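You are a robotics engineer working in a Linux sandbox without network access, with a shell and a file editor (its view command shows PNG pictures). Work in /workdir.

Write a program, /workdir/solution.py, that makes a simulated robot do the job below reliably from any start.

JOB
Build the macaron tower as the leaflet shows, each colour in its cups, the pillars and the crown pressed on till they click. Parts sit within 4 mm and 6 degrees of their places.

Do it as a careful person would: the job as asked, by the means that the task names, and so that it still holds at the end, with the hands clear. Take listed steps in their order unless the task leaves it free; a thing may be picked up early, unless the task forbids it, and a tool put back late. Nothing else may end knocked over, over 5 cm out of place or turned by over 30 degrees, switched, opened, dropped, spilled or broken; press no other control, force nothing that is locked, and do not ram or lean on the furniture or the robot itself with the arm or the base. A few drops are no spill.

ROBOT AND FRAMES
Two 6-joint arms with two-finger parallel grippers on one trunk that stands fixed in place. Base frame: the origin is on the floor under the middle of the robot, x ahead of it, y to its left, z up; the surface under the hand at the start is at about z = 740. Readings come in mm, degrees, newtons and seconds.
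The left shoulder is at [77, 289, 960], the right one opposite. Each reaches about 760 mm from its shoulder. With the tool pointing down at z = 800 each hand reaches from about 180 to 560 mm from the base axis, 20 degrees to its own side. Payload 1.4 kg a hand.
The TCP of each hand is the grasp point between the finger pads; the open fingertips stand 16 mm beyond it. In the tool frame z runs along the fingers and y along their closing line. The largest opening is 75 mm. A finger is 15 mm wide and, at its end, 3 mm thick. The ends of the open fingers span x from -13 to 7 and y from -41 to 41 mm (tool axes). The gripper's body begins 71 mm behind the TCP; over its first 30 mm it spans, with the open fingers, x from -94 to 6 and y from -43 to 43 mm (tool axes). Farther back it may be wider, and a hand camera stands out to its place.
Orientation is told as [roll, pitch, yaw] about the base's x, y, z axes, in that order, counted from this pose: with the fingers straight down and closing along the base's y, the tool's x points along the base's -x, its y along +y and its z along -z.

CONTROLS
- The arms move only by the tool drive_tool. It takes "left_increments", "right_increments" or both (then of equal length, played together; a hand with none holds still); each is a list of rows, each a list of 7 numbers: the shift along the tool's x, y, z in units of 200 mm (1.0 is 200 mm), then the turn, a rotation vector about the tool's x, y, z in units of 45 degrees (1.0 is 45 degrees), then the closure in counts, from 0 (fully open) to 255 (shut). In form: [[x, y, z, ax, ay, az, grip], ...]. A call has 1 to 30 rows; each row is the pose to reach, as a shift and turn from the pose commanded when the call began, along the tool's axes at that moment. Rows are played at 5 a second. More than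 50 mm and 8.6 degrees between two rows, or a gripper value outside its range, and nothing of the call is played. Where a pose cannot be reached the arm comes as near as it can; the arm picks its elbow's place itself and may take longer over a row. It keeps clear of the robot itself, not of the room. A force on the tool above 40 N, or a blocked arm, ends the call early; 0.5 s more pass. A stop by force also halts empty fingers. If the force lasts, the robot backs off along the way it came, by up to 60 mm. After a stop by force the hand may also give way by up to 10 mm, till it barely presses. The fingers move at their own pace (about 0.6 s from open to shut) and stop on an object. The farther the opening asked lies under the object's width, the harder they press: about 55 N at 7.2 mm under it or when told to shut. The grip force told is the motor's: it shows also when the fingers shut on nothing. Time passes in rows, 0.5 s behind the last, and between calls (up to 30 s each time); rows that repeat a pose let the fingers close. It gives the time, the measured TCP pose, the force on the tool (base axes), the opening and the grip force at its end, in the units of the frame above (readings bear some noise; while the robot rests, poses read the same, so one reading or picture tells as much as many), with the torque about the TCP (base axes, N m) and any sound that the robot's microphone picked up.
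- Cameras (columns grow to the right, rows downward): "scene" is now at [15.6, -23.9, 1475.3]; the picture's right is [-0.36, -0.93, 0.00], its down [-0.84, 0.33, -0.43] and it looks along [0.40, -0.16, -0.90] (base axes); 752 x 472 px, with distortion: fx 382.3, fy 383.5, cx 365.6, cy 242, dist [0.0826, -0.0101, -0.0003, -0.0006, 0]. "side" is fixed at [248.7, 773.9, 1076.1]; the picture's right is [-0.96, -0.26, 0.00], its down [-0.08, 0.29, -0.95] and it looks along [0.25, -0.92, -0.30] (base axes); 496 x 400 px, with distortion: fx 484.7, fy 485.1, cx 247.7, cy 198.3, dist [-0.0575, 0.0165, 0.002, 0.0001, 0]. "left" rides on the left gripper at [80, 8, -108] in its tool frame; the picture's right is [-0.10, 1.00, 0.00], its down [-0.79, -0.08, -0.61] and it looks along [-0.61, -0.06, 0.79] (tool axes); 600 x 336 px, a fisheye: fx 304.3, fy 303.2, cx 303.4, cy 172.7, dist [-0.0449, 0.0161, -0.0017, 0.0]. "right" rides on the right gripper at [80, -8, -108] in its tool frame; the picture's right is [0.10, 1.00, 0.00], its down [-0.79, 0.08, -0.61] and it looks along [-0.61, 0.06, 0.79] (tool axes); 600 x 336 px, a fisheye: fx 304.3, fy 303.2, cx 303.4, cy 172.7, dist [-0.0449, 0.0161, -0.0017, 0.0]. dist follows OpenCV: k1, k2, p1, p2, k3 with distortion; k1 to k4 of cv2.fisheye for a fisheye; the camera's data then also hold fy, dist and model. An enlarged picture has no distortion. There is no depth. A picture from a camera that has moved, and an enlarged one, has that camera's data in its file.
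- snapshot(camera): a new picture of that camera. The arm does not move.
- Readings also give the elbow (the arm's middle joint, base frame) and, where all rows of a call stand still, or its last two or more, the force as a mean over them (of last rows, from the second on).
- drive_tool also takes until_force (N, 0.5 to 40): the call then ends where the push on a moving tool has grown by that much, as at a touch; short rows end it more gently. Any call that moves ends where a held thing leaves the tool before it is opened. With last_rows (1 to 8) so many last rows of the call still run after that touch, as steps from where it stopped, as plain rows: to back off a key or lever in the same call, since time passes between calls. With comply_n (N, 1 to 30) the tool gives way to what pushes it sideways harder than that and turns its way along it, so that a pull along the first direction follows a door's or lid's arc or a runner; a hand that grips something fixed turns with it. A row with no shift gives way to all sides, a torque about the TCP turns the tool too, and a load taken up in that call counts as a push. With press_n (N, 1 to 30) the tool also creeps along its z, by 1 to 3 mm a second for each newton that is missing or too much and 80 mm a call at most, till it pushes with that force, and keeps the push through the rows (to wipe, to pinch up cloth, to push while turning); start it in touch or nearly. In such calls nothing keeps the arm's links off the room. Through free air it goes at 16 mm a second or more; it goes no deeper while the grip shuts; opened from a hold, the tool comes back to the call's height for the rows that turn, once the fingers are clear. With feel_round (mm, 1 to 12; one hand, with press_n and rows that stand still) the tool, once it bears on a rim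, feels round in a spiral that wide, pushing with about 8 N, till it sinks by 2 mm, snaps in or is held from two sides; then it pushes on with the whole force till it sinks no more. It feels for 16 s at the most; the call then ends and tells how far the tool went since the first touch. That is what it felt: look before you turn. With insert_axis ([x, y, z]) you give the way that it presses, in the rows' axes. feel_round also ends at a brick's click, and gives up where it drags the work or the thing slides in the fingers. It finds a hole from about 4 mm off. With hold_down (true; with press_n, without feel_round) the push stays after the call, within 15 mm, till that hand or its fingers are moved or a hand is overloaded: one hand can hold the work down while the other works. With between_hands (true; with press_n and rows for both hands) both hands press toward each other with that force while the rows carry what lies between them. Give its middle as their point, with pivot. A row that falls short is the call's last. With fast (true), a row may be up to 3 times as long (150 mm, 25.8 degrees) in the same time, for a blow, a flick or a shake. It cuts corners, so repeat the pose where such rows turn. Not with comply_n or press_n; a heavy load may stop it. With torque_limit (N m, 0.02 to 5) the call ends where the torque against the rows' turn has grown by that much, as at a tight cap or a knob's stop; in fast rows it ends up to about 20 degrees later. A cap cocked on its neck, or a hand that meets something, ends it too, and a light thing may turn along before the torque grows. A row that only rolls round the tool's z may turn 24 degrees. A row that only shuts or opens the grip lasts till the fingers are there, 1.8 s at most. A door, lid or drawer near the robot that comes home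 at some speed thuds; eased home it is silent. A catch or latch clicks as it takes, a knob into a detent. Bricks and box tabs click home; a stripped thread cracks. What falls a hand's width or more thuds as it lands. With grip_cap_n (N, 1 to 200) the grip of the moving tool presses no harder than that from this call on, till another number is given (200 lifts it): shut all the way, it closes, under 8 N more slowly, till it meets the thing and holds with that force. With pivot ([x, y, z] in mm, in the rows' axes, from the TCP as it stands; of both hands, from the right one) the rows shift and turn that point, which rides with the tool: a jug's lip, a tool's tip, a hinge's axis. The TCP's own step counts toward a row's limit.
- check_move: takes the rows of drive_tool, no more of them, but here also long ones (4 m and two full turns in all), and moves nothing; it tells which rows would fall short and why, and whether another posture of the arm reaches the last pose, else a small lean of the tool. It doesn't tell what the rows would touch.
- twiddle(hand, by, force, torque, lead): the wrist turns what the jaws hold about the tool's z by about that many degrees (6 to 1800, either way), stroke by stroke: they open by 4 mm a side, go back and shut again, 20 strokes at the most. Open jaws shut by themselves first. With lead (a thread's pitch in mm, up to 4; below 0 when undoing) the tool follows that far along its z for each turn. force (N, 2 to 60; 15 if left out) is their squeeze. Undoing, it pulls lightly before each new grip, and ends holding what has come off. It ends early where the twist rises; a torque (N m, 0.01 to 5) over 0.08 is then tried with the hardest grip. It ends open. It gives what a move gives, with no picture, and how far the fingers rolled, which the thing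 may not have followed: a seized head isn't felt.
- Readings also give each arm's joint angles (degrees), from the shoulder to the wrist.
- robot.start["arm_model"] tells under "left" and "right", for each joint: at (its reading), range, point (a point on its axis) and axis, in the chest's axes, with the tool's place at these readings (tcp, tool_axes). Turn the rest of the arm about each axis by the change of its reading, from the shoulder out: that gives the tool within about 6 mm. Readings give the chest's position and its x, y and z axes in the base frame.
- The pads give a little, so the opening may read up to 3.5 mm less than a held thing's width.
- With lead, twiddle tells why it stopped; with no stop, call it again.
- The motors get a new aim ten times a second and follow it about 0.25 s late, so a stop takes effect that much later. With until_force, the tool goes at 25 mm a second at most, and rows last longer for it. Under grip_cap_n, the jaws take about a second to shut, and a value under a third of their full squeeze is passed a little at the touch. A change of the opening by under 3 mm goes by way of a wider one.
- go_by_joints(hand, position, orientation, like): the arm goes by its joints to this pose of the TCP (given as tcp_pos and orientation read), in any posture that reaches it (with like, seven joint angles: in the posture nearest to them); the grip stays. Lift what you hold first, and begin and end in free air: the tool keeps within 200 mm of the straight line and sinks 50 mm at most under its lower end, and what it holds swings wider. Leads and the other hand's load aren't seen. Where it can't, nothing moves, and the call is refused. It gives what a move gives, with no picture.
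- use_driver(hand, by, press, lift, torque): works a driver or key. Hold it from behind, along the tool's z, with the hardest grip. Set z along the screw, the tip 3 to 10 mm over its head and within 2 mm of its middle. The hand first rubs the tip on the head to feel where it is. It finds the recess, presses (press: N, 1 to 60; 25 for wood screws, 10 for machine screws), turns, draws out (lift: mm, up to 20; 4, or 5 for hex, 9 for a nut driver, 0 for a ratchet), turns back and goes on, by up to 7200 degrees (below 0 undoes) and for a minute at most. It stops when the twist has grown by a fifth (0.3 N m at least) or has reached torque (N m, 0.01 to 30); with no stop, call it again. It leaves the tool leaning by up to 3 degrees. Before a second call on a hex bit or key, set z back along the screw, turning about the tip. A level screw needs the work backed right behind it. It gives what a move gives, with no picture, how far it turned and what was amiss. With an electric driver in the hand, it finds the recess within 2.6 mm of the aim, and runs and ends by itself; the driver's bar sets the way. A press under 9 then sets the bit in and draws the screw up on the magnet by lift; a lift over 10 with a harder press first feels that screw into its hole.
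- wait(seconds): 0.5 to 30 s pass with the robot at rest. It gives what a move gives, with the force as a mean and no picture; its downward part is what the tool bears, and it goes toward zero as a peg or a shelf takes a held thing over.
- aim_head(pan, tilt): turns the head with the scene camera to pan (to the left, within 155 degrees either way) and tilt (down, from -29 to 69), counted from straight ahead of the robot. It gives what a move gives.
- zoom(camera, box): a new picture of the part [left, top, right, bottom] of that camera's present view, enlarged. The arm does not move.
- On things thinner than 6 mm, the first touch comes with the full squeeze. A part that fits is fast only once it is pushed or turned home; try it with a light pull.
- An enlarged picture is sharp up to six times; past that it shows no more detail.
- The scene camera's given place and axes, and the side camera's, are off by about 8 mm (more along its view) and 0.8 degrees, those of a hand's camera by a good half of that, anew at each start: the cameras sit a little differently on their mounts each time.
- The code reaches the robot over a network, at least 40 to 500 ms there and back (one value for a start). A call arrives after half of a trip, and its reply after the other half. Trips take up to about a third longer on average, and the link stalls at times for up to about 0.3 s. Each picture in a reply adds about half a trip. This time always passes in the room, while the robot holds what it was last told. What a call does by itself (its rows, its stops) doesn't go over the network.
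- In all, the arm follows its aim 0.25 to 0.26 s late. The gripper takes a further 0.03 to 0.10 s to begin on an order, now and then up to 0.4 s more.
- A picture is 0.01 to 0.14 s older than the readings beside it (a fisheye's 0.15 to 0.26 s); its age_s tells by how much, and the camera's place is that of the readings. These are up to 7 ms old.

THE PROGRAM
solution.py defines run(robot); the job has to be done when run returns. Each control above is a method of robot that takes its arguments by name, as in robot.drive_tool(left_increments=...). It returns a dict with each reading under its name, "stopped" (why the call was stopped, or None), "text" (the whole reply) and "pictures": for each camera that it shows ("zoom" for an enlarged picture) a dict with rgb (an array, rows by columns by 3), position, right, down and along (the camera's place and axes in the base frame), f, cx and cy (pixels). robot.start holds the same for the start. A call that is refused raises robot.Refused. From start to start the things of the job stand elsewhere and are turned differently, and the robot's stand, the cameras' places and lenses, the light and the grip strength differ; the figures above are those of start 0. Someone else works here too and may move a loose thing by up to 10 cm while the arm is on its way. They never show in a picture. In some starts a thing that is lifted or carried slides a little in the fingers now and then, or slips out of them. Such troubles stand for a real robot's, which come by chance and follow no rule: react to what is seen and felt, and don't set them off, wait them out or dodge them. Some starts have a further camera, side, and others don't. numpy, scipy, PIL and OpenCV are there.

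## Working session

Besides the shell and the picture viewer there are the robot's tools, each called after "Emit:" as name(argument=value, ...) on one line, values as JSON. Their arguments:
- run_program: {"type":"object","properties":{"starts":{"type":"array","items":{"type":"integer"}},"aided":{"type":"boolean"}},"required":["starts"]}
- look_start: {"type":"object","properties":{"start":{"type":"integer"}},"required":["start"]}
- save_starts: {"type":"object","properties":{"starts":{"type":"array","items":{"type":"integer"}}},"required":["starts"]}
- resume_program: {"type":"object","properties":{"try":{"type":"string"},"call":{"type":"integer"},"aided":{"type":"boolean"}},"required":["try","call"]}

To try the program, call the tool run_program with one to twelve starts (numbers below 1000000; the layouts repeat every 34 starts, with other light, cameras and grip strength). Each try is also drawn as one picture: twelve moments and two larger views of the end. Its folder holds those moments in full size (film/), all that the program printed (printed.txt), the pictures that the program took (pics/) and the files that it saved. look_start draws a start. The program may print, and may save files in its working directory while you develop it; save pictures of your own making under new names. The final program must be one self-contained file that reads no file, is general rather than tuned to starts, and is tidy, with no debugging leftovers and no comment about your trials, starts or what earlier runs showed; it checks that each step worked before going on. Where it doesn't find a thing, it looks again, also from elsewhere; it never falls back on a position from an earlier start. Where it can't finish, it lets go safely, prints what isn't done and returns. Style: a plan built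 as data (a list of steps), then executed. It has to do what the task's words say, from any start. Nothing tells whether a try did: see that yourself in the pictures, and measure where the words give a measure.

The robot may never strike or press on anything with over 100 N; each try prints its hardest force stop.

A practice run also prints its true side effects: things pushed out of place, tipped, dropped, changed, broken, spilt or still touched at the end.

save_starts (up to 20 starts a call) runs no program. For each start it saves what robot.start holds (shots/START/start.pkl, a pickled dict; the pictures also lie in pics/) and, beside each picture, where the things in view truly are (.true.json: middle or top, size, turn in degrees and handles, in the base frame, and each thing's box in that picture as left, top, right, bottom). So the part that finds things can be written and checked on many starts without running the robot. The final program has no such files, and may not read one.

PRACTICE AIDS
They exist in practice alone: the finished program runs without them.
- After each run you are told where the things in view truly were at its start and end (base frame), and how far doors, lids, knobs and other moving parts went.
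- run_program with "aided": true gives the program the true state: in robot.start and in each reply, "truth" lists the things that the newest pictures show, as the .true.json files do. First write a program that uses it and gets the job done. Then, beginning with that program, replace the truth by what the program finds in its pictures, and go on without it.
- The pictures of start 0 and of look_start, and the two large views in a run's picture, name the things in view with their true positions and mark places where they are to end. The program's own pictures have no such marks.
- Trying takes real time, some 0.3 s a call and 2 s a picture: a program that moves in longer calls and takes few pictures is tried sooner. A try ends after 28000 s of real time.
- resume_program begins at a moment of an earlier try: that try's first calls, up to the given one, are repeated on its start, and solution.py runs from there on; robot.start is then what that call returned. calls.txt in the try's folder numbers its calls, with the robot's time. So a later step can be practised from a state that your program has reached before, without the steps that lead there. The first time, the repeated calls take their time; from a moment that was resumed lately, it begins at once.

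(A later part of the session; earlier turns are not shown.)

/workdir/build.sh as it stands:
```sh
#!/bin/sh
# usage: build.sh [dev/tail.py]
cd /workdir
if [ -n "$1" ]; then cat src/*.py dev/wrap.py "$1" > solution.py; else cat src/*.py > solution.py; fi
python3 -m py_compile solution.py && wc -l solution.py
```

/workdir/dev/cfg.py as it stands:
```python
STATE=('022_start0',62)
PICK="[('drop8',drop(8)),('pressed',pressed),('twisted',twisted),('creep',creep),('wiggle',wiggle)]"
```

```bash
cd /workdir && cat src/50_hand.py src/60_survey.py
```

```text
# ---------------------------------------------------------------------------------------------- the hands

FULL_OPENING = 75.0
JOINT_PACE = 5.5      # the most that a joint turns in a row
# An arm's errors: six joint offsets, six sags under its weight, a shift of the whole arm and one of the gripper.
ERRORS_LIKELY = np.r_[np.zeros(6), 0, 0.7, 0.4, 0.5, 1.0, 0, np.zeros(6)]
ERRORS_SPREAD = np.r_[1.5, 1, 1, 2.5, 2.5, 2.5, 0.01, 0.6, 0.5, 0.6, 0.6, 0.01, 12, 12, 10, 2, 1, 2]


def true_joints(hand, q, errors):
    return q + errors[:6] + errors[6:12] * gravity_arms(hand, q)


def true_pose(hand, q, errors):
    return forward(hand, true_joints(hand, q, errors)).shifted(errors[12:15]) @ Pose(errors[15:])


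def friction(hand, q):
    """How far each joint trails its command."""
    return np.array([0.2, 0.14, 0.2, 0.28, 0.22, 0.25]) + [0, 0.88, 0.25, 0.16, 0.35, 0] * np.abs(gravity_arms(hand, q))


def rows_between(a, b):
    """How many rows at full pace lie between two poses."""
    cosine = (np.trace(a.R.T @ b.R) - 1) / 2
    return max(np.linalg.norm(b.p - a.p) / 36, np.degrees(np.arccos(np.clip(cosine, -1, 1))) / 6.0)


class Hand:
    """One arm with its gripper and camera. Poses are true ones; joint angles are those that the motors read."""

    def __init__(self, robot, name, readings, room):
        self.robot, self.name, self.readings, self.room = robot, name, readings, room
        self.errors, self.mount, self.cast = ERRORS_LIKELY, nominal_mount(name), np.zeros(2)
        self.grip, self.load, self.hold, self.other = 0, None, None, None
        self.aim, self.slack = self.joints, np.zeros(6)
        self.snags, self.clicked = [], False

    def reading(self, key):
        return np.array(self.readings[f"{self.name}_{key}"], float)

    @property
    def read_pose(self):
        axes = Rotation.from_euler("xyz", self.reading("orientation"), degrees=True).as_matrix()
        return Pose(self.reading("tcp_pos"), axes @ TOOL_DOWN)

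    @property
    def joints(self):
        coarse, fine = self.reading("joint angles")[[0, 1, 3, 4, 5, 6]], inverse(self.name, self.read_pose)
        return coarse if fine is None or np.abs(fine - coarse).max() > 0.2 else fine

    def pose_at(self, q):
        return true_pose(self.name, q, self.errors)

    @property
    def pose(self):
        return self.pose_at(self.joints)

    @property
    def opening(self):
        return float(self.reading("grip_width"))

    def joints_for(self, pose, spare=3.0):
        """The joint angles for a pose; None where it is out of reach."""
        q = inverse(self.name, pose.shifted(-self.errors[12:15]) @ Pose(-self.errors[15:]))
        if q is None:
            return None
        q = 2 * q - true_joints(self.name, q, self.errors)
        return q if np.all((q > JOINT_RANGE[:, 0] + spare) & (q < JOINT_RANGE[:, 1] - spare)) else None

    def call(self, control, **arguments):
        try:
            reply = getattr(self.robot, control)(**arguments)
        except self.robot.Refused as refusal:
            self.aim = self.joints + friction(self.name, self.joints) * self.slack
            raise Trouble(f"a call was refused: {refusal}") from refusal
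        self.readings.update({key: value for key, value in reply.items() if key.startswith(("left_", "right_"))})
        if self.load:
            self.load.pose = self.pose @ self.hold
        for sound in re.findall("snap|click|pop", reply.get("heard") or ""):
            self.clicked = sound != "pop"
        return reply

    # ---- looking

    def look(self, box=None):
        reply = self.call("zoom", camera=self.name, box=box) if box else self.call("snapshot", camera=self.name)
        picture = reply["pictures"]["zoom" if box else self.name]
        return View(picture, self)

    def pose_to_see(self, point, distance, axes, off_axis=22.0):
        """The pose with these axes in which a point shows just beyond the fingertips."""
        return Pose(point - axes @ (self.mount.p + distance * about_y(-off_axis)[:, 2]), axes)

    # ---- keeping clear

    def tool_spheres(self, opening=None, load=None, hold=None):
        spheres = [gripper_spheres(self.opening if opening is None else opening),
                   np.r_[self.mount.at([0, 0, -13]), 16]]
        if load:
            points = np.vstack([hold.at(points[::4]) for points in map(cloud, load.shape.solids)])
            spheres.append(np.c_[points, np.zeros(len(points))])
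        return np.vstack(spheres)

    def gaps(self, tool_spheres, things, other_joints):
        """A function that tells, for given joint angles, how far each of the arm's spheres keeps from the things,
        the furniture, the other arm and its own shoulder."""
        others = np.vstack(arm_spheres(self.other.name, other_joints, self.other.tool_spheres()))
        others = others[others[:, 3] > 3] + [0, 0, 0, 25]
        distances, shift = self.room.obstacles(things), np.r_[self.errors[12:15], 0]
        tool_spheres = tool_spheres + np.r_[self.errors[15:], 0]

        def at(q):
            tool, links, root = arm_spheres(self.name, true_joints(self.name, q, self.errors), tool_spheres)
            spheres = np.vstack([tool, links]) + shift
            found = np.minimum(distances(spheres), apart(spheres, others))
            as_read = gap_to_stand(forward(self.name, q).at(tool_spheres[:, :3])) - tool_spheres[:, 3] - 3
            found[:len(tool)] = np.min([found[:len(tool)], apart(tool, root), as_read], axis=0)
            return found

        return at

    def clearance(self):
        """A function that tells how far the arm, as it is, keeps from everything at given joint angles."""
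        gaps = self.gaps(self.tool_spheres(None, self.load, self.hold),
                         [thing for thing in self.room.things if thing is not self.load], self.other.joints)
        return lambda q: gaps(q).min()

    # ---- moving

    def send(self, rows, **options):
        reply = self.call("drive_tool", **{f"{self.name}_increments": rows}, **options)
        if "out of reach" in reply["text"]:
            reply = {**reply, "stopped": reply["stopped"] or "a row fell short"}
        if reply["stopped"] or "press_n" in options:
            self.aim = self.joints + friction(self.name, self.joints) * self.slack
        return reply

    def row(self, origin, aim):
        step = forward(self.name, origin).inverse() @ forward(self.name, aim)
        return [*map(float, step.p / 200), *map(float, turn_of(step.R) / 45), self.grip]

    def follow(self, path, pace=1.0, touching=False, **options):
        """Drives along joint angles, easing in and out. Each joint's command leads it by its friction."""
        poses = [forward(self.name, q) for q in path]
        lengths = np.maximum([rows_between(a, b) for a, b in zip(poses, poses[1:])],
                             np.abs(np.diff(path, axis=0)).max(1) / JOINT_PACE)
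        lengths = np.r_[0, np.cumsum(lengths / pace + 1e-6)]
        for count in itertools.count(2):
            steps = np.minimum(np.minimum(0.12 * 2.5 ** np.arange(count)[::-1], 0.5 * (1 + np.arange(count))), 1)
            if steps.sum() >= lengths[-1]:
                break
        marks = np.cumsum(steps) / steps.sum() * lengths[-1]
        stations = np.stack([np.interp(marks, lengths, angles) for angles in np.transpose(path)], -1)
        spans, slack, aims = np.ptp(path, axis=0), self.slack, [(self.aim, self.slack)]
        for previous, q in zip([path[0], *stations], stations):
            slack = np.clip(slack + (spans > 0.08) * (q - previous) / 0.03, -1, 1)
            last, aim = aims[-1][0], np.where(spans > 0.08, q + friction(self.name, q) * slack, self.aim)
            parts = 1 + int(rows_between(forward(self.name, last), forward(self.name, aim)) / 1.2)
            aims += [(part, slack) for part in np.linspace(last, aim, parts + 1)[1:]]
        aims = aims[1:] + aims[-1:]
        while aims:
            origin, rows = self.aim, []
            while aims and len(rows) < 30 and (not rows or np.linalg.norm(rows[-1][3:6]) < 2):
                self.aim, self.slack = aims.pop(0)
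                rows.append(self.row(origin, self.aim))
            reply = self.send(rows, **options)
            if reply["stopped"]:
                return reply
        if not touching and np.linalg.norm(self.reading("contact_force")) < 12:
            q, lag = self.joints, friction(self.name, self.joints)
            self.aim = np.clip(self.aim + 0.4 * (spans > 0.4) * (q + lag * self.slack - self.aim),
                               q - lag - 0.3, q + lag + 0.3)
        return reply

    def glide(self, goal, pace=0.4, start=None, **options):
        """Moves in a straight line."""
        start = start or self.pose
        shares = np.linspace(0, 1, 2 + int(4 * rows_between(start, goal)))
        path = [self.joints_for(start.nudged(start.change_to(goal) * share), 1.5) for share in shares]
        if path[-1] is None:
            raise Trouble("a pose is out of reach")
        return self.follow([self.joints if path[0] is None else path[0]] + [q for q in path[1:] if q is not None], pace, **options)

    def settle(self, goal, within):
        """Corrects until the tool is in line with the goal."""
        for _ in range(4):
            if np.linalg.norm(self.pose.change_to(goal) * [1, 1, 0.4, 1, 1, 0.4]) < within:
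                break
            if self.pose.p[2] > goal.p[2] + 7 and self.reading("contact_force")[2] > 5:
                self.snag(f"something is under the {self.name} hand")
            self.check(self.glide(goal))

    def check(self, reply):
        if reply["stopped"]:
            self.snag(f"the {self.name} hand was stopped: {reply['stopped']}")

    def snag(self, what):
        """Gives up a move, and remembers to avoid this pose."""
        self.snags.append(self.pose)
        raise Trouble(what)

    def retreats(self, q):
        """Joint angles that are higher up or nearer to the shoulder than the given ones."""
        pose = self.pose_at(q)
        inward = -toward(SIDE[self.name] * q[0])
        found = [self.joints_for(pose.shifted(up * UP + back * inward), 6.0)
                 for up, back in ((50, 0), (40, 60), (110, 20), (110, 110), (190, 60), (40, 170), (200, 190))]
        found += [np.array([q[0], *tucked, 90, q[5]]) for tucked in ((5, 88, 79), (-12, 102, 79), (15, 75, 79))]
        return [q for q in found if q is not None]

    def route(self, end):
        """Joint angles along a short way to the end that keeps clear of everything."""
        clear, start = self.clearance(), self.joints
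        nodes = [start, end] + self.retreats(start) + self.retreats(end)
        poses = [forward(self.name, q) for q in nodes]
        lengths = np.array([[rows_between(a, b) for b in poses] for a in poses])
        stops = range(2, len(nodes))
        ways = [(0, *via, 1) for count in range(3) for via in itertools.permutations(stops, count)]
        ways.sort(key=lambda way: sum(lengths[leg] + 0.5 for leg in zip(way, way[1:])))
        ends = [(poses[index].p, clear(nodes[index])) for index in (0, 1)]

        def leg(a, b):
            return np.linspace(nodes[a], nodes[b], 3 + int(2.5 * lengths[a, b]))[1:]

        @functools.lru_cache(maxsize=None)
        def is_free(a, b, margin):
            return all(clear(q) > min(margin, *(room - 3 + 0.12 * np.linalg.norm(forward(self.name, q).p - place)
                                                for place, room in ends)) for q in leg(a, b))

        for margin in (28, 12):
            for way in ways:
                if all(is_free(a, b, margin) for a, b in zip(way, way[1:])):
                    return np.vstack([start] + [leg(a, b) for a, b in zip(way, way[1:])])
        raise Trouble(f"the {self.name} hand finds no free way")

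    def travel(self, goal):
        end = self.joints_for(goal, 1.0)
        if end is None:
            raise Trouble("a pose is out of reach")
        self.check(self.follow(self.route(end)))

    @property
    def rest(self):
        return Pose([250, -SIDE[self.name] * 470, 1000], tool_axes(-SIDE[self.name] * 20, 0))

    def park(self):
        if np.linalg.norm(self.pose.p - self.rest.p) > 30:
            self.travel(self.rest)

    def lower(self, goal, within=2.0):
        """Comes down on a goal from above, lining up on the way."""
        above = goal.shifted(9 * UP)
        for _ in range(3):
            self.check(self.glide(above))
            self.settle(above, 1.8)
            self.check(self.glide(goal, 0.2, touching=True))
            if flat_distance(self.pose.p, goal.p) < within:
                break
        short = self.pose.p[2] - goal.p[2]
        if 2.5 < short < 9:
            self.check(self.glide(goal.shifted(-short * UP), 0.2, touching=True))
        if self.pose.p[2] > goal.p[2] + 6:
            self.snag(f"something is under the {self.name} hand")

    def rise(self, height):
        self.check(self.glide(self.pose.shifted(height * UP)))

    def set_opening(self, opening, **options):
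        """Opens or shuts the fingers. The joints are relaxed first, so that the jolt does not shift the hand."""
        origin, parts = self.aim, 1 + int(rows_between(forward(self.name, self.aim), self.read_pose))
        self.aim, self.slack = self.joints, np.zeros(6)
        rows = [self.row(origin, aim) for aim in [*np.linspace(origin, self.aim, parts + 1)[1:], self.aim]]
        self.grip = int(round(255 * np.clip(1 - opening / FULL_OPENING, 0, 1)))
        return self.send(rows + [self.row(origin, self.aim)], **options)

    def push(self, force):
        """Presses straight down, then takes the push off again."""
        for newtons in (force, 1):
            self.send([[0, 0, 0, 0, 0, 0, self.grip]] * 15, press_n=newtons,
                      insert_axis=[float(v) for v in -self.pose.R[2]])
# ---------------------------------------------------------------------------------------------- getting to know the room

FINGER_BOX = [170, 60, 430, 320]
ROLLS = (0, 45, -45, 90, -90)
FIRST_LOOKS = ((250, -230, 1010, 0, 0), (300, -330, 1030, -10, 15), (230, -100, 1020, -20, 5))
SURVEY = {"right": ((310, -20), (330, -520), (560, -620)), "left": ((600, 90), (330, 100), (340, 290), (600, 290))}
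SEARCH = {"right": ((330, -20), (330, -250), (330, -520), (560, -620), (520, -350), (540, -60)),
          "left": ((330, 100), (600, 90), (340, 290), (600, 290))}


def colour_cast(view):
    """How far the camera shifts tints, told by the table's."""
    samples, cast = tints(view.rgb[(view.value > 50) & (view.hand_mask == 0)]) - TINT["table"], view.hand.cast
    for width in (0.17, 0.1, 0.06, 0.06):
        near = samples[np.linalg.norm(samples - cast, axis=1) < width]
        cast = np.median(near, axis=0) if len(near) else cast
    return cast


def sight_base(view):
    for guess in plate_guesses(view, "base", view.hand_mask):
        fit = fit_part(view, "base", guess, [30, 30, 30, 9, 9, 9], reach=5.0)
        if fit.share > 0.7 and fit.count > 180:
            return fit
    return None


def sightings_of(room, views):
    """Each thing's place in each view that shows it well."""
    for view, thing in itertools.product(views, room.things):
        if view.shows(thing.pose.p):
            spread = [30, 30, 30, 9, 9, 9] if thing.shape.colour == "white" else [30, 30, 30, 1, 1, 1]
            fit = sight(room, view, thing, spread, 8.0)
            if fit.share > 0.7 and fit.count > (120 if thing.shape.colour == "white" else 32):
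                yield view, thing, fit


def calibrate(room, sightings, views):
    """Fits the arms' errors and the things' places so that all sightings agree and show things standing level."""
    hands = list({view.hand.name: view.hand for view, _, _ in sightings}.values())
    things = list({id(thing): thing for _, thing, _ in sightings}.values())
    size = len(ERRORS_LIKELY)
    data = []
    for view, thing, fit in sightings:
        white = thing.shape.colour == "white"
        floor = [0.7, 0.7, 0.7, 0.2, 0.2, 0.15] if white else [1, 1, 1, 2, 2, 90]
        doubt = np.linalg.inv(fit.information + 1e-4 * np.eye(6)) + np.diag(floor) ** 2
        sight = unit(fit.pose.p - view.camera.p)
        doubt[:3, :3] += np.outer(sight, sight) * (0.004 if white else 0.03) ** 2 * np.sum((fit.pose.p - view.camera.p) ** 2)
        data.append((view, thing, view.tool.inverse() @ fit.pose, np.linalg.inv(np.linalg.cholesky(doubt))))
    for width in (30, 6, 3, 3):
        slopes = {}
        for view in views:
            view.place()
            nudged = (true_pose(view.hand.name, view.joints, view.hand.errors + way) for way in 0.01 * np.eye(size))
            slopes[id(view)] = np.array([view.tool.change_to(pose) for pose in nudged]).T / 0.01
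        spread = np.r_[np.tile(ERRORS_SPREAD, len(hands)), np.tile([100, 100, 100, 100], len(things))]
        spread[size * len(hands) + 2::4] = [1.5 if thing.name in FLAVOURS else 0.3 for thing in things]
        matrix = [np.diag(1 / spread)]
        misses = [np.r_[np.concatenate([ERRORS_LIKELY - hand.errors for hand in hands]),
                        np.ravel([[0, 0, room.ground(t.pose.p) - t.pose.p[2], 0] for t in things])] / spread]
        for view, thing, relative, weight in data:
            pose, slope = view.tool @ relative, slopes[id(view)]
            yaw = pose.yaw - wrap(pose.yaw - thing.pose.yaw, 360 / max(len(thing.shape.cups), 1))
            miss = weight @ pose.change_to(Pose(thing.pose.p, about_z(yaw)))
            row = np.zeros((6, len(spread)))
            first = size * hands.index(view.hand)
            row[:, first:first + size] = slope
            row[:3, first:first + size] += np.cross(np.radians(slope[3:].T), pose.p - view.tool.p).T
            row[[0, 1, 2, 5], size * len(hands) + 4 * things.index(thing) + np.arange(4)] = -1
            trust = (1 + miss @ miss / width ** 2) ** -0.5
            matrix.append(trust * weight @ row)
            misses.append(trust * miss)
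        change = np.linalg.lstsq(np.vstack(matrix), np.concatenate(misses), rcond=None)[0]
        for index, hand in enumerate(hands):
            hand.errors = hand.errors + change[size * index:size * (index + 1)]
        for thing, (x, y, z, yaw) in zip(things, change[size * len(hands):].reshape(-1, 4)):
            thing.pose = thing.pose.nudged([x, y, z, 0, 0, yaw])
    for view in views:
        view.place()


def viewpoints(hand, point, distances, rolls=(0,), pitches=(0, 12, 25), margin=30):
    """Free poses from which the hand sees a point, with their joint angles."""
    bearing, clear = heading(point - SHOULDER[hand.name]), hand.clearance()
    for distance, pitch, roll, swing in itertools.product(distances, pitches, rolls, (0, 25, -25)):
        pose = hand.pose_to_see(point, distance, tool_axes(bearing + swing, pitch, roll))
        q = hand.joints_for(pose, 8.0)
        if (q is not None and q[2] > 35 and pose.p[0] > 190 and hand.room.is_in_sight(pose.at(hand.mount.p), point)
                and clear(q) > margin):
            yield pose, q


def look_at(hand, point, distances=(380, 320, 450, 540), rolls=ROLLS):
    """Takes a picture of a point from wherever the hand can get to; None where it cannot."""
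    for roll in rolls:
        for pose, _ in viewpoints(hand, point, distances, (roll,)):
            hand.travel(pose)
            return hand.look()
    return None


def prepare(hand, sightings, views):
    """Calibrates a hand's camera and, by sightings of the base, its arm."""
    room = hand.room
    if room.things:
        poses = [pose for pose, _ in viewpoints(hand, room.one("base").pose.p, (400, 460, 540), pitches=(15, 30, 40))]
    else:
        poses = [Pose([x, y, z], tool_axes(bearing, pitch)) for x, y, z, bearing, pitch in FIRST_LOOKS]
    for index, pose in enumerate(poses[:5]):
        hand.travel(pose)
        if index == 0:
            hand.mount, error = fit_mount(hand.look(FINGER_BOX), hand.mount)
            if error > 2:
                raise Trouble(f"the {hand.name} camera does not show the fingers")
        view = hand.look()
        hand.cast = colour_cast(view)
        views.append(view)
        fit = sight_base(view)
        if fit:
            break
    else:
        raise Trouble("the base is not to be seen")
    if not room.things:
        room.things.append(Thing("base", Pose([*fit.pose.p[:2], TABLE], about_z(fit.pose.yaw))))
        room.leaflet = Pose([fit.pose.p[0] + 90, 0, TABLE])
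    base = room.one("base")
    sightings.append((view, base, fit))
    calibrate(room, sightings, views)
    options = list(viewpoints(hand, base.pose.p, (260, 330, 400, 480), (-85, -45, 0, 45, 85), (-12, 5, 22, 38)))
    visited = [view.joints]
    for _ in range(min(len(options), 5)):
        visited.append(max((q for _, q in options), key=lambda q: min(
            np.linalg.norm((q - other) * [1.5, 1, 1, 1, 1.5, 0.4]) for other in visited)))
    for q in sorted(visited[1:], key=lambda q: q[5]):
        hand.check(hand.follow(hand.route(q)))
        views.append(hand.look())
        fit = sight_base(views[-1])
        if fit:
            sightings.append((views[-1], base, fit))
    calibrate(room, sightings, views)


def survey(room, hands):
    """Calibrates both hands and finds everything on the table."""
    sightings, views = [], []
    hands["left"].park()
    for hand in hands["right"], hands["left"]:
        prepare(hand, sightings, views)
        views += filter(None, [look_at(hand, np.array([x, y, TABLE])) for x, y in SURVEY[hand.name]])
        hand.park()
    for _ in range(2):
        find_furniture(room, views)
        find_missing(room, views)
        calibrate(room, list(sightings_of(room, views)), views)
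    find_furniture(room, views)
    room.unexplored_top = TABLE
    return views
```

```bash
cd /workdir && cat src/70_grasp.py
```

```text
# ---------------------------------------------------------------------------------------------- choosing grasps

@dataclass(frozen=True)
class Grip:
    width: float      # of the part, where the pads hold it
    low: float        # the fingertips' height above its underside
    depth: float      # where its axis crosses the fingers, along the tool's z
    rise: float       # how far above the grasp the hand stops to look
    force: float


GRIPS = {
    "large tier": Grip(30, 11.5, 11, 45, 60), "small tier": Grip(30, 11.5, 11, 45, 60),
    "long pillar": Grip(26, 30, 4, 80, 60), "short pillar": Grip(26, 15, 4, 78, 60),
    "crown": Grip(48, 29, 6, 45, 60),
    **{flavour: Grip(41, 8, 10.5, 45, 25) for flavour in FLAVOURS},
}
PLAY = 14.0       # how much wider than a part the fingers open
BEARINGS = np.arange(0, 360, 15)
FINGERTIP = np.array([(7, 0, 16), (-2.5, 0, 16), (-10.9, 0, 8)])
# A slant tells how far the hand leans and is rolled, and how far short of a part's middle the fingertips stay.
EASY_SLANTS = [(lean, 0, 0) for lean in (0, 10, 20, -10, 30, -20)]
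STEEP_SLANTS = EASY_SLANTS + [(38, 0, 0), (-28, 0, 0), (45, 0, 0)]
REACHING_SLANTS = STEEP_SLANTS + [(49, 0, 4), (51, 14, 5), (51, -14, 5), (55, 25, 5), (55, -25, 5)]
DRAG_PRESS = 9.0  # how far under a thing's top the fingertips aim while they drag it


def grasp_on(name, bearing, slant):
    """The tool's pose, in a part's own axes."""
    grip, axes, short = GRIPS[name], tool_axes(bearing, *slant[:2]), slant[2]
    x, y, _ = grip.depth * axes[:, 2] + short * toward(bearing)
    return Pose([-x, -y, grip.low + short - (FINGERTIP @ axes[2]).min()], axes)


def strain(q):
    spare = np.minimum(q - JOINT_RANGE[:, 0], JOINT_RANGE[:, 1] - q).min()
    return max(10 - spare, 0) / 2 + max(45 - q[2], 0) / 5 + abs(q[4] - 90) / 15 + abs(q[5]) / 70


class Site:
    """Tells how awkward it is for a hand to take or leave a part at a pose, among the given things."""

    def __init__(self, hand, name, pose, things, opening=None):
        self.hand, self.name, self.pose, self.known = hand, name, pose, {}
        spheres = hand.tool_spheres(GRIPS[name].width + PLAY if opening is None else opening)
        self.gaps = hand.gaps(spheres, things, hand.other.joints_for(hand.other.rest))
        self.caution = np.clip(0.7 + np.hypot(spheres[:, 0], spheres[:, 2] - 16) / 60, 1, 3.2)

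    def cost(self, grasp):
        tool, worst = self.pose @ grasp, 0.0
        for share in (0, 1, 0.4):
            q = self.hand.joints_for(tool.shifted(share * GRIPS[self.name].rise * UP), 4.0)
            if q is None or q[2] < 21:
                return np.inf
            gaps = self.gaps(q)
            room = min((gaps[:len(self.caution)] / self.caution).min(), gaps[len(self.caution):].min() / 3.5, 7.0)
            if room < 1.5:
                return np.inf
            worst = max(worst, 30 / room - 30 / 7 + strain(q))
        return worst + 15 * sum(rows_between(tool, snag) < 3.5 and flat_distance(tool.p, snag.p) < 40
                                for snag in self.hand.snags)

    def costs(self, slant):
        """The cost from each bearing."""
        if slant not in self.known:
            self.known[slant] = np.array([self.cost(grasp_on(self.name, bearing, slant)) for bearing in BEARINGS])
        return self.known[slant]


@dataclass
class Way:
    """How a thing is moved: by which hand, with which grasp or touch, and to which pose."""
    cost: float
    hand: Hand
    grasp: Pose
    goal: Pose
    dragged: bool = False


def cheapest(ways):
    return min(filter(None, ways), key=lambda way: way.cost, default=None)


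def way_between(start, end, slants):
    """The best way for a hand from one site to another. A tier has to arrive with its cups as they are wanted."""
    name, best = start.name, None
    period = 360 // len(SHAPES[name].cups) if SHAPES[name].colour == "white" else 15
    mismatch = np.where((BEARINGS[:, None] - BEARINGS) % period, np.inf, 0)
    for slant in slants:
        effort = (abs(slant[0]) + 2 * abs(slant[1])) / (6 if name in FLAVOURS else 3) + 2 * (start.hand.name == "left")
        if (best is None or effort < best.cost) and np.isfinite(start.costs(slant)).any():
            costs = effort + start.costs(slant)[:, None] + end.costs(slant) + mismatch
            take, put = np.unravel_index(costs.argmin(), costs.shape)
            if costs[take, put] < (best.cost if best else np.inf):
                goal = end.pose @ Pose([0, 0, 0], about_z(BEARINGS[put] - BEARINGS[take]))
                best = Way(costs[take, put], start.hand, grasp_on(name, BEARINGS[take], slant), goal)
    return best


def margins(room, points, others):
    """How far points on the table lie from the other things, the tray's rim, the leaflet and the table's edge."""
    x, y, _ = room.leaflet.local(points).T
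    return np.min([np.hypot(*(points - other.pose.p).T[:2]) - other.shape.radius - 20 * other.built for other in others]
                  + [np.abs(room.outside_tray(points) + 6) - 6, -room.outside_table(points),
                     np.maximum(-x, np.abs(y) - LEAFLET_HALF_WIDTH)], axis=0)


def free_spots(room, thing):
    """Level places with room for a thing, those that suit the right hand first."""
    spots = np.moveaxis(np.mgrid[215:640:28, -680:380:28, TABLE:TABLE + 1], 0, -1).reshape(-1, 3)
    margin = margins(room, spots, [other for other in room.things if other is not thing]) - thing.shape.radius
    cost = (0.25 * np.linalg.norm(spots - thing.pose.p, axis=1) + 2 * np.maximum(30 - margin, 0)
            + np.maximum(np.hypot(*(spots - SHOULDER["right"]).T[:2]) - 430, 0) + np.maximum(260 - spots[:, 0], 0))
    return [Pose([*spots[index, :2], room.ground(spots[index])]) for index in np.argsort(cost) if margin[index] > 14]


class Planner:
    """Finds ways to move one thing, as if some of the others were not there."""

    def __init__(self, hands, thing, without=()):
        self.hands, self.room, self.thing = hands, hands[0].room, thing
        self.others = [other for other in self.room.things if other is not thing and other not in without]
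        self.starts = self.sites(thing.pose)

    def sites(self, pose):
        return [Site(hand, self.thing.name, pose, [Thing(self.thing.name, pose), *self.others]) for hand in self.hands]

    def way(self, starts, ends, slants):
        return cheapest(way_between(start, end, slants) for start, end in zip(starts, ends))

    def direct(self, goal):
        return self.way(self.starts, self.sites(goal), EASY_SLANTS)

    def carry(self, goal):
        """A way to a free spot from which the goal is easier."""
        slants = REACHING_SLANTS if self.thing.name in FLAVOURS else STEEP_SLANTS
        if not self.way(self.starts, self.starts, slants):
            return None
        ends, found, halfway = self.sites(goal), [], None
        for spot in free_spots(self.room, self.thing):
            if flat_distance(spot.p, self.thing.pose.p) > 60:
                way = self.way(self.starts, self.sites(Pose(spot.p, about_z(self.thing.pose.yaw))), slants)
                onward = way and self.way(self.sites(way.goal), ends, EASY_SLANTS)
                halfway = halfway or way
                if onward:
                    way.cost += onward.cost
                    found.append(way)
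            if len(found) == 5:
                break
        return cheapest(found) or halfway

    def drag(self, _):
        """A way to pull a far thing over the table toward a shoulder, with the shut fingertips on it."""
        thing, place = self.thing, self.thing.pose.p
        hand = min(self.hands, key=lambda hand: flat_distance(SHOULDER[hand.name], place))
        shoulder, radius = SHOULDER[hand.name], thing.shape.radius
        if thing.shape.colour == "gold" or flat_distance(shoulder, place) < 640:
            return None
        spots = cup_places(thing.name) or [UP * thing.shape.height]
        spot = min(thing.pose.at(spots), key=lambda spot: flat_distance(spot, shoulder))
        least = min(margins(self.room, place[None], self.others)[0] - 1, radius + 2)
        pulls = [length * way for length in range(20, 170, 20) for way in circle(72)
                 if margins(self.room, np.linspace(place, place + length * way, 9), self.others).min() > least]
        losses = [max(flat_distance(place + pull, shoulder), 630) + 0.04 * np.linalg.norm(pull) for pull in pulls]
        touches = []
        for lean, roll, swing in itertools.product((40, 50, 57, 63), (90, -90), (0, 12, -12)):
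            axes = tool_axes(heading(spot - shoulder) + swing, lean, roll)
            touches.append(thing.pose.inverse() @ Pose(spot + 3 * UP - axes @ FINGERTIP[:2].mean(0), axes))
        for index in np.argsort(losses)[:30]:
            sites = [Site(hand, thing.name, thing.pose.shifted(share * pulls[index]), self.others, 0)
                     for share in (0, 0.5, 1)]
            way = cheapest(Way(max(site.cost(touch) for site in sites), hand, touch, sites[-1].pose, True)
                           for touch in touches)
            if np.isfinite(way.cost) and losses[index] < flat_distance(place, shoulder) - 1:
                return way
        return None

    def aside(self, hand):
        """A free spot at which the hand can leave the thing, as it holds it."""
        turns, options = [Pose([0, 0, 0], about_z(bearing)) for bearing in BEARINGS], []
        for spot in free_spots(self.room, self.thing):
            site = self.sites(spot)[self.hands.index(hand)]
            costs = [site.cost(turned @ hand.hold.inverse()) for turned in turns]
            if np.isfinite(min(costs)):
                options.append((min(costs) + 0.3 * len(options), spot @ turns[np.argmin(costs)]))
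            if len(options) == 12:
                break
        if not options:
            raise Trouble(f"there is no room to put the {self.thing.name} down")
        return min(options, key=lambda option: option[0])[1]
```

```bash
cd /workdir && cat src/80_build.py; cat dev/wrap.py; cat dev/ed.py
```

```text
# ---------------------------------------------------------------------------------------------- building

ATTEMPTS = 7
CLOSE_BOX = [190, 20, 415, 245]
PIN_LENGTH = 14.0
DROP = 3.5
MOST_OFF, MOST_TWIST = 2.0, 2.5
PECKS = [np.zeros(3)] + [toward(angle) * radius for radius in (1.8, 3.4) for angle in range(0, 360, 60)]


def place_for(step, room):
    """Where a step's part belongs."""
    action, _, host_name, *cup = step
    host = room.one(host_name)
    if action == "fill":
        offset = toward(cup[0]) * host.shape.cup_circle + UP * host.shape.floor
    else:
        offset = UP * host.shape.seat
    return Pose(host.pose.at(offset), room.one("base").pose.R)


class Builder:
    def __init__(self, robot):
        self.room, readings = Room(), dict(robot.start)
        self.hands = right, left = [Hand(robot, name, readings, self.room) for name in ("right", "left")]
        right.other, left.other = left, right
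        self.to_do, self.lost_at = list(PLAN), None

    # ---- seeing

    def look(self, hand):
        view = hand.look()
        review(self.room, view)
        return view

    def views_of(self, hand, thing, first=None):
        """Pictures of a thing: from the given pose if that may show it, then from other sides."""
        if first and self.room.is_in_sight(first.at(hand.mount.p), thing.pose.p):
            if np.linalg.norm(hand.pose.p - first.p) > 6:
                hand.travel(first)
            yield self.look(hand)
        for distances, rolls in (((210, 250, 300), (0, 60, -60, 90, -90)), ((330, 400), (-70, 70, 0))):
            for pose, _ in viewpoints(hand, thing.pose.p, distances, rolls, (0, 15, -12, 30, 42), 15):
                hand.travel(pose)
                yield self.look(hand)
                break

    def lose(self, thing):
        self.room.things.remove(thing)
        self.lost_at = np.array([*thing.pose.p[:2], self.room.ground(thing.pose.p)])

    def locate(self, hand, thing, first):
        """Finds out just where a loose thing is."""
        for view in self.views_of(hand, thing, first):
            if flat_distance(thing.pose.p, self.room.deck.pose.p) < 100:
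                sight_tower(self.room, view)
            for reach in (6, 16):
                fit = sight(self.room, view, thing, [reach, reach, 2, 1, 1, reach], reach)
                if fit.good and filled(view, thing.name, fit.pose, self.room.around(fit.pose.p, [thing])) > 0.5:
                    thing.pose = upright(fit.pose)
                    return
        self.lose(thing)
        raise Trouble(f"the {thing.name} is not where it was")

    def sight_load(self, view):
        """Corrects how the load lies in the fingers."""
        hand, load = view.hand, view.hand.load
        if load.shape.colour != "white":
            view = hand.look(CLOSE_BOX)
        for spread, reach in (([1.5, 0.5, 1.5, 0.5, 2, 1], 3.0), ([6, 1, 6, 2, 8, 8], 10.0)):
            fit = fit_part(view, load.name, load.pose, spread, self.room.around(load.pose.p, [load]), reach, view.tool.R)
            if fit.good:
                load.pose, hand.hold = fit.pose, view.tool.inverse() @ fit.pose
                return
        raise Trouble(f"the {load.name} does not show between the fingers")

    def find_tower(self, hand):
        """Looks for the tower from farther off, in case it has been shifted."""
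        for roll in (0, 50, -50):
            view = look_at(hand, self.room.one("base").pose.p, rolls=(roll,))
            if view and (sight_tower(self.room, view) or seek_tower(self.room, view)):
                return

    def search(self, names):
        """Looks for missing things: round the place where one was lost, then over the whole table."""
        looks = [(hand, np.array([x, y, TABLE]), ROLLS) for hand in self.hands for x, y in SEARCH[hand.name]]
        if self.lost_at is not None:
            nearest = min(self.hands, key=lambda hand: flat_distance(SHOULDER[hand.name], self.lost_at))
            looks = [(nearest, self.lost_at, (roll,)) for roll in (0, 70, -70)] + looks
        views = []
        for hand, point, rolls in looks:
            if not any(missing(self.room)[name] for name in names):
                break
            hand.other.park()
            views = [*views[-2:], *filter(None, [look_at(hand, point, rolls=rolls)])]
            find_missing(self.room, views)

    # ---- handling

    def grasp(self, thing, way):
        hand, grip, expected = way.hand, GRIPS[thing.name], thing.pose
        hand.other.park()
        if abs(hand.opening - grip.width - PLAY) > 2:
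            hand.set_opening(grip.width + PLAY)
        self.locate(hand, thing, (expected @ way.grasp).shifted(grip.rise * UP))
        if flat_distance(expected.p, thing.pose.p) > 12 or abs(wrap(expected.yaw - thing.pose.yaw)) > 8:
            raise Trouble(f"the {thing.name} has been moved")
        grasp = thing.pose @ way.grasp
        if flat_distance(hand.pose.p, grasp.p) > 15 or rows_between(hand.pose, grasp.shifted(grip.rise * UP)) > 1:
            hand.travel(grasp.shifted(grip.rise * UP))
        hand.lower(grasp)
        hand.set_opening(0, grip_cap_n=grip.force)
        if not -5 < hand.opening - grip.width < 4:
            hand.snag(f"the fingers did not close on the {thing.name}")
        hold = hand.pose.inverse() @ thing.pose
        hand.load, hand.hold, thing.host = thing, hold.shifted([0, -hold.at(UP * grip.low)[1], 0]), None

    def take(self, thing, way):
        self.grasp(thing, way)
        way.hand.rise(GRIPS[thing.name].rise)

    def let_go(self, hand):
        thing, grip = hand.load, GRIPS[hand.load.name]
        hand.set_opening(grip.width + PLAY)
        thing.pose, hand.load = upright(thing.pose), None
        hand.rise(grip.rise)

    def put_down(self, hand, goal):
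        hand.travel(goal.shifted(40 * UP) @ hand.hold.inverse())
        with contextlib.suppress(Trouble):
            self.sight_load(self.look(hand))
        tool = goal @ hand.hold.inverse()
        hand.check(hand.glide(tool.shifted(12 * UP)))
        hand.check(hand.glide(tool.shifted(-3 * UP), 0.2, touching=True))
        if hand.pose.p[2] > tool.p[2] + 14:
            hand.snag(f"something is under the {hand.load.name}")
        self.let_go(hand)

    def drag(self, thing, way):
        hand, expected = way.hand, thing.pose
        hand.other.park()
        hand.set_opening(0, grip_cap_n=25)
        self.locate(hand, thing, (expected @ way.grasp).shifted(45 * UP))
        if flat_distance(expected.p, thing.pose.p) > 12:
            raise Trouble(f"the {thing.name} has been moved")
        goal = Pose(way.goal.p + thing.pose.p - expected.p, thing.pose.R)
        touch = thing.pose @ way.grasp
        hand.travel(touch.shifted(30 * UP))
        hand.check(hand.glide(touch.shifted(12 * UP)))
        hand.settle(touch.shifted(12 * UP), 2.5)
        start, end = ((pose @ way.grasp).shifted(-DRAG_PRESS * UP) for pose in (thing.pose, goal))
        hand.check(hand.glide(start, 0.2, touching=True))
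        hand.check(hand.glide(end, 0.15, start, touching=True))
        thing.pose = goal
        hand.rise(45)
        self.locate(hand, thing, hand.pose)

    def line_up(self, step, way, height):
        """Brings the load above its place. Gives the tool's pose with the load in that place."""
        hand = way.hand
        hand.travel(way.goal.shifted(height * UP) @ hand.hold.inverse())
        view = self.look(hand)
        self.sight_load(view)
        if not sight_tower(self.room, view) and step[0] != "stack":
            hand.snags.append(hand.pose)
            self.find_tower(hand)
            raise Trouble("the tower does not show where it was")
        return Pose(place_for(step, self.room).p, way.goal.R) @ hand.hold.inverse()

    def fill(self, step, way):
        """A macaron is dropped the last bit into a tier, which gives way to it; elsewhere it is nestled in."""
        hand, goal = way.hand, self.line_up(step, way, 35)
        hand.lower(goal.shifted(DROP * UP), 1.2)
        if "tier" not in step[2]:
            middle = Pose((goal @ hand.hold).p)
            path = [hand.joints_for(Pose(middle.p - 6 * UP, about_z(angle)) @ middle.inverse() @ goal, 1.0)
                    for angle in (0, 4, 0, -4, 0)]
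            hand.check(hand.follow([hand.joints] + [q for q in path if q is not None], 0.25, touching=True))

    def thread(self, hand, goal, top):
        """Lowers the load over a pin whose tip it meets at a height above its goal, feeling about for the hole.
        Gives the goal at which it went over."""
        for peck in PECKS:
            above = goal.shifted(peck + (top + 4) * UP)
            hand.check(hand.glide(above))
            hand.settle(above, 1.0)
            hand.check(hand.glide(goal.shifted(peck + (top - 10) * UP), 0.1, touching=True))
            if hand.pose.p[2] < goal.p[2] + top - 6:
                return goal.shifted(peck)
        hand.snag(f"the {hand.load.name} does not go over its pin")

    def press(self, step, way):
        hand = way.hand
        hand.clicked = False
        goal = self.thread(hand, self.line_up(step, way, 55), PIN_LENGTH)
        hand.check(hand.glide(goal.shifted(-5 * UP), 0.1, touching=True))
        if not hand.clicked:
            hand.push(25)
        if not hand.clicked:
            hand.snag(f"the {hand.load.name} did not click")

    def stack(self, step, way):
        hand = way.hand
        goal = self.thread(hand, self.line_up(step, way, 60), PIN_LENGTH + hand.load.shape.seat)
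        hand.check(hand.glide(goal.shifted(-UP), 0.1, touching=True))
        if hand.pose.p[2] > goal.p[2] + 5:
            hand.push(12)
        if hand.pose.p[2] > goal.p[2] + 6:
            hand.snag(f"the {hand.load.name} does not slide down its pillar")

    def untwist(self, thing, way):
        """Turns the top tier back, by a macaron that sits in it."""
        hand, deck = way.hand, self.room.deck
        self.grasp(thing, way)
        back = -self.room.twist - np.sign(self.room.twist)
        swing = Pose(deck.pose.p, about_z(back)) @ Pose(-deck.pose.p)
        hand.check(hand.glide(swing @ hand.pose, 0.1, touching=True))
        self.let_go(hand)

    def inspect(self, step, hand, thing, most_off):
        """Makes sure that a part sits in its place, and from then on counts it as part of the tower."""
        host, is_macaron = self.room.one(step[2]), step[0] == "fill"
        if not is_macaron:
            thing.pose, thing.host = place_for(step, self.room), host
        for view in self.views_of(hand, thing, hand.pose):
            if sight_tower(self.room, view):
                if not is_macaron and sight(self.room, view, thing, [3, 3, 3, 0.5, 0.5, 1], 4.0).good:
                    return
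                place = place_for(step, self.room)
                thing.pose = Pose([*thing.pose.p[:2], place.p[2]], thing.pose.R)
                fit = is_macaron and sight(self.room, hand.look(CLOSE_BOX), thing, [3, 3, 0.3, 0.5, 0.5, 0.1], 5.0)
                if fit and fit.good:
                    thing.pose = upright(fit.pose)
                    if flat_distance(thing.pose.p, place.p) > most_off:
                        raise Trouble(f"the {thing.name} macaron sits askew")
                    thing.host = host
                    return
        self.lose(thing)
        raise Trouble(f"the {thing.name} is not to be seen in its place")

    # ---- the steps

    def move(self, thing, way):
        if way.dragged:
            self.drag(thing, way)
        else:
            self.take(thing, way)
            self.put_down(way.hand, way.goal)

    def bring_nearer(self, thing, goal):
        """Carries or drags a thing nearer, or else carries off a neighbour that is in the way of that."""
        neighbours = sorted((other for other in self.room.things if other is not thing and not other.built
                             and flat_distance(other.pose.p, thing.pose.p) < 190 + other.shape.radius),
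                            key=lambda other: flat_distance(other.pose.p, thing.pose.p))
        for method in Planner.carry, Planner.drag:
            way = method(Planner(self.hands, thing), goal)
            if way:
                return self.move(thing, way)
            if method(Planner(self.hands, thing, neighbours), goal):
                in_the_way = list(neighbours)
                for other in reversed(neighbours):
                    if method(Planner(self.hands, thing, set(in_the_way) - {other}), goal):
                        in_the_way.remove(other)
                for other in in_the_way:
                    way = Planner(self.hands, other).carry(goal)
                    if way:
                        return self.move(other, way)
        raise Trouble(f"the {thing.name} is out of reach")

    def fetch(self, step):
        """Takes up a step's part, after bringing it nearer where needed. Gives the way to its place."""
        name = step[1]
        for _ in range(12):
            self.search([name])
            goal = place_for(step, self.room)
            things = sorted(self.room.loose(name), key=lambda thing: flat_distance(thing.pose.p, goal.p))
            if not things:
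                raise Trouble(f"the {name} is not to be seen")
            for thing in things:
                way = Planner(self.hands, thing).direct(goal)
                if way:
                    self.take(thing, way)
                    return way
            self.bring_nearer(min(things, key=lambda thing: thing.pose.p[0]), goal)
        raise Trouble(f"the {name} does not come within reach")

    def attempt(self, step, most_off):
        way = self.fetch(step)
        thing = way.hand.load
        getattr(self, step[0])(step, way)
        self.let_go(way.hand)
        self.inspect(step, way.hand, thing, most_off)
        for _ in range(3):
            if step[0] == "fill" and thing.host is self.room.deck and abs(self.room.twist) > MOST_TWIST:
                self.untwist(thing, way)
                self.inspect(step, way.hand, thing, most_off)

    def free_hands(self):
        """Leaves each hand open and empty, above the work."""
        for hand in self.hands:
            if hand.load and hand.opening < GRIPS[hand.load.name].width - 8:
                self.lose(hand.load)
                hand.load = None
            if not hand.load and hand.grip == 255:
                hand.set_opening(max(hand.opening + PLAY, 40))
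            if hand.clearance()(hand.joints) < 15:
                hand.glide(hand.pose.shifted(45 * UP))
            if hand.load:
                self.put_down(hand, Planner(self.hands, hand.load).aside(hand))

    def carry_out(self, step):
        for tries in range(ATTEMPTS):
            try:
                if tries:
                    self.free_hands()
                return self.attempt(step, MOST_OFF + 0.25 * tries)
            except Trouble:
                if tries == ATTEMPTS - 1:
                    raise

    def build(self):
        survey(self.room, {hand.name: hand for hand in self.hands})
        self.search(list(missing(self.room)))
        base = self.room.one("base")
        base.pose = Pose(base.pose.p, about_z(-90 + wrap(base.pose.yaw + 90, 60)))
        while self.to_do:
            self.carry_out(self.to_do[0])
            self.to_do.pop(0)

    def withdraw(self):
        """Puts down whatever is held, and takes both hands away from the work."""
        for _ in range(3):
            with contextlib.suppress(Trouble):
                self.free_hands()
                for hand in self.hands:
                    hand.park()
                return
        print("The hands could not be taken back to their rest.")


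def run(robot):
    builder = Builder(robot)
    try:
        builder.build()
        print("The tower is built.")
    except Trouble as trouble:
        print(f"Stopped, since {trouble}. Not done:", "; ".join(" ".join(map(str, step)) for step in builder.to_do))
    finally:
        builder.withdraw()


# ---- dev wrapper: logs replies, can replay an earlier try
import pickle, time, traceback, json, glob, os
np.set_printoptions(precision=1, suppress=True, linewidth=200)
class Rec:
    def __init__(s, robot, replay=None, upto=10**9):
        s.robot = robot; s.log = []; s.old = []; s.Refused = getattr(robot, 'Refused', type('R', (Exception,), {})); s.upto = upto
        if replay:
            s.old = pickle.load(open(f'/workdir/runs/{replay}/log.pkl', 'rb')); s.start = s.old[0]['r']
        else: s.start = robot.start
        s.log.append(dict(c='start', r=s.pack(s.start))); s.t0 = time.time(); s.inrobot = 0; s.truth = s.start.get('truth')
    def pack(s, r):
        r = dict(r); r['pictures'] = {k: {**p, 'rgb': p['rgb'] if isinstance(p['rgb'], bytes) else cv2.imencode('.png', p['rgb'])[1].tobytes()} for k, p in (r.get('pictures') or {}).items()}; return r
    def __getattr__(s, c):
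        def f(**k):
            n = len(s.log); t = time.time()
            if n < len(s.old) and n <= s.upto:
                assert s.old[n]['c'] == c, (n, c, s.old[n]['c'])
                s.log.append(s.old[n]); r = dict(s.old[n]['r'])
                r['pictures'] = {a: {**p, 'rgb': cv2.imdecode(np.frombuffer(p['rgb'], 'u1'), 1)} for a, p in r['pictures'].items()}
            else:
                if s.robot is None: raise SystemExit('replay over')
                r = getattr(s.robot, c)(**k); s.log.append(dict(c=c, k=k, r=s.pack(r)))
            s.inrobot += time.time() - t
            if r.get('truth'): s.truth = r['truth']
            return r
        return f
    def save(s):
        pickle.dump(s.log, open('log.pkl', 'wb')); print('calls', len(s.log), 'wall %.0f in robot %.0f' % (time.time() - s.t0, s.inrobot))
REC = None
def note(*a): print(f'[{len(REC.log)-1 if REC else 0}]', *a, file=NOTES, flush=True)
import sys
NOTES = sys.stdout
def setup(robot):
    room, readings = Room(), dict(robot.start)
    hands = {name: Hand(robot, name, readings, room) for name in SIDE}
    hands['left'].other, hands['right'].other = hands['right'], hands['left']
    return room, hands
def wrapped(main, replay=None, upto=10**9):
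    def run(robot):
        global REC, NOTES
        REC = Rec(robot, replay, upto); NOTES = open('notes.txt', 'w')
        try: main(REC)
        except Exception as e: traceback.print_exc(file=NOTES); NOTES.flush(); print('EXC',repr(e))
        finally: REC.save()
    return run

def sub(p,*pairs):
    p='/workdir/src/'+p;s=open(p).read()
    for a,b in pairs:
        assert a in s,(p,a)
        s=s.replace(a,b)
    open(p,'w').write(s)
def cut(p,a,b,new):
    p='/workdir/src/'+p;s=open(p).read();i=s.index(a);j=s.index(b,i+1) if b else len(s);open(p,'w').write(s[:i]+new+s[j:])
```

```bash
cd /workdir && ls runs | tail -20; echo "STATE=('022_start29',90)" > dev/cfg.py && ./build.sh dev/full.py; cat dev/base.py dev/see.py
```

```text
021_start12
021_start16
021_start17
021_start21
021_start23
021_start24
021_start3
021_start4
021_start5
021_start6
021_start7
022_start0
022_start11
022_start16
022_start24
022_start27
022_start29
022_start6
022_start8
023_start0
2065 solution.py
import glob,pickle,json,sys
exec("".join(open(f).read() for f in sorted(glob.glob("/workdir/src/*.py"))+["/workdir/dev/wrap.py"]))
def outline_of(view,n,p):
    P=pieces_of(n,p);pts,N,o,vis,sh,r=trace_edges(view,P,[],2.0);return p.local(pts[vis|sh]),N[vis|sh]
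np.set_printoptions(precision=2,suppress=True,linewidth=200)
def load(run): return pickle.load(open(f'/workdir/runs/{run}/log.pkl','rb'))
def truth(s):
    T={}
    for f in glob.glob(f'/workdir/shots/{s%34}/pics/*.true.json'):
        for t in json.load(open(f))['things']: T[(t['name'],tuple(t['centre']))]=t
    return [(n.replace(' display macaron','').replace('tower ',''),Pose([*c[:2],t['foot_top_z'][0]],about_z(t['yaw']))) for (n,c),t in T.items()]
def readpose(l,h): return Pose(l[h+'_tcp_pos'],Rotation.from_euler('xyz',l[h+'_orientation'],degrees=True).as_matrix()@TOOL_DOWN)
def pic(e): return list(e['r']['pictures'].values())[0]
def draw(view,items,im=None):
    im=view.rgb[...,::-1].astype('u1').copy() if im is None else im
    for n,p in items:
        P,N=outline_of(view,n,p)
        for u in view.project(p.at(P)):
            if abs(u).max()<3000: cv2.circle(im,(int(u[0]*8),int(u[1]*8)),7,(0,0,255),-1,cv2.LINE_AA,3)
    return im
def include(name):
    exec(open(f'/workdir/dev/{name}.py').read().split("\nif __name__")[0],globals())
# usage: see.py RUN call [call...]  : pictures of a try with the model drawn in
exec(open('/workdir/dev/off.py').read())
src=open('/workdir/dev/full.py').read();exec(src[src.index('def pz'):src.index('STATES={}')])
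class FakeRobot:
    def __init__(s,start): s.start=start
_L={}
def state_at(run,call):
    if run not in _L: _L[run]=load(run),pickle.load(open(f'/workdir/runs/{run}/views.pkl','rb'))
    L,V=_L[run];s=V[call];b=Builder(FakeRobot(dict(s['readings'])));load_state(b,s)
    e=L[call];h=[h for h in b.hands if h.name==e['k']['camera']][0]
    v=View(unpack(pic(e)),h)
    if h.load: h.load.pose=v.tool@h.hold
    return b,v,e
def annotated(run,call,k=1.5):
    b,v,e=state_at(run,call)
    im=cv2.resize(v.rgb[...,::-1].clip(0,255).astype('u1'),None,fx=k,fy=k,interpolation=cv2.INTER_CUBIC)
    for t in b.room.things:
        if v.camera.local(t.pose.p)[2]>0:
            for u in (v.project(t.pose.at(outline_of(v,t.name,t.pose)[0]))+.5)*k-.5:
                if abs(u).max()<3000: cv2.circle(im,(int(u[0]*8),int(u[1]*8)),6,(0,0,255),-1,cv2.LINE_AA,3)
    r=b.room;sq=np.array([(1,1),(1,-1),(-1,-1),(-1,1),(1,1)])
    for P,half,z in ((r.tray,TRAY_HALF,TRAY_RIM),(r.table,r.table_half,0)):
        if P is not None:
            pts=P.at(np.c_[np.vstack([np.linspace(a,c,40) for a,c in zip(sq,sq[1:])])*half,np.full(160,z)])
            for u in (v.project(pts)+.5)*k-.5:
                if abs(u).max()<3000: cv2.circle(im,(int(u[0]*8),int(u[1]*8)),8,(0,200,0),-1,cv2.LINE_AA,3)
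    cv2.putText(im,f'{run} {call}',(5,18),0,.55,(0,255,255),1);return im
if __name__=='__main__' and len(sys.argv)>2:
    ims=[];run=None
    for a in sys.argv[1:]:
        if '_' in a: run=a
        else: ims.append(annotated(run,int(a),1.25))
    sheet(ims,min(2,len(ims)))
```

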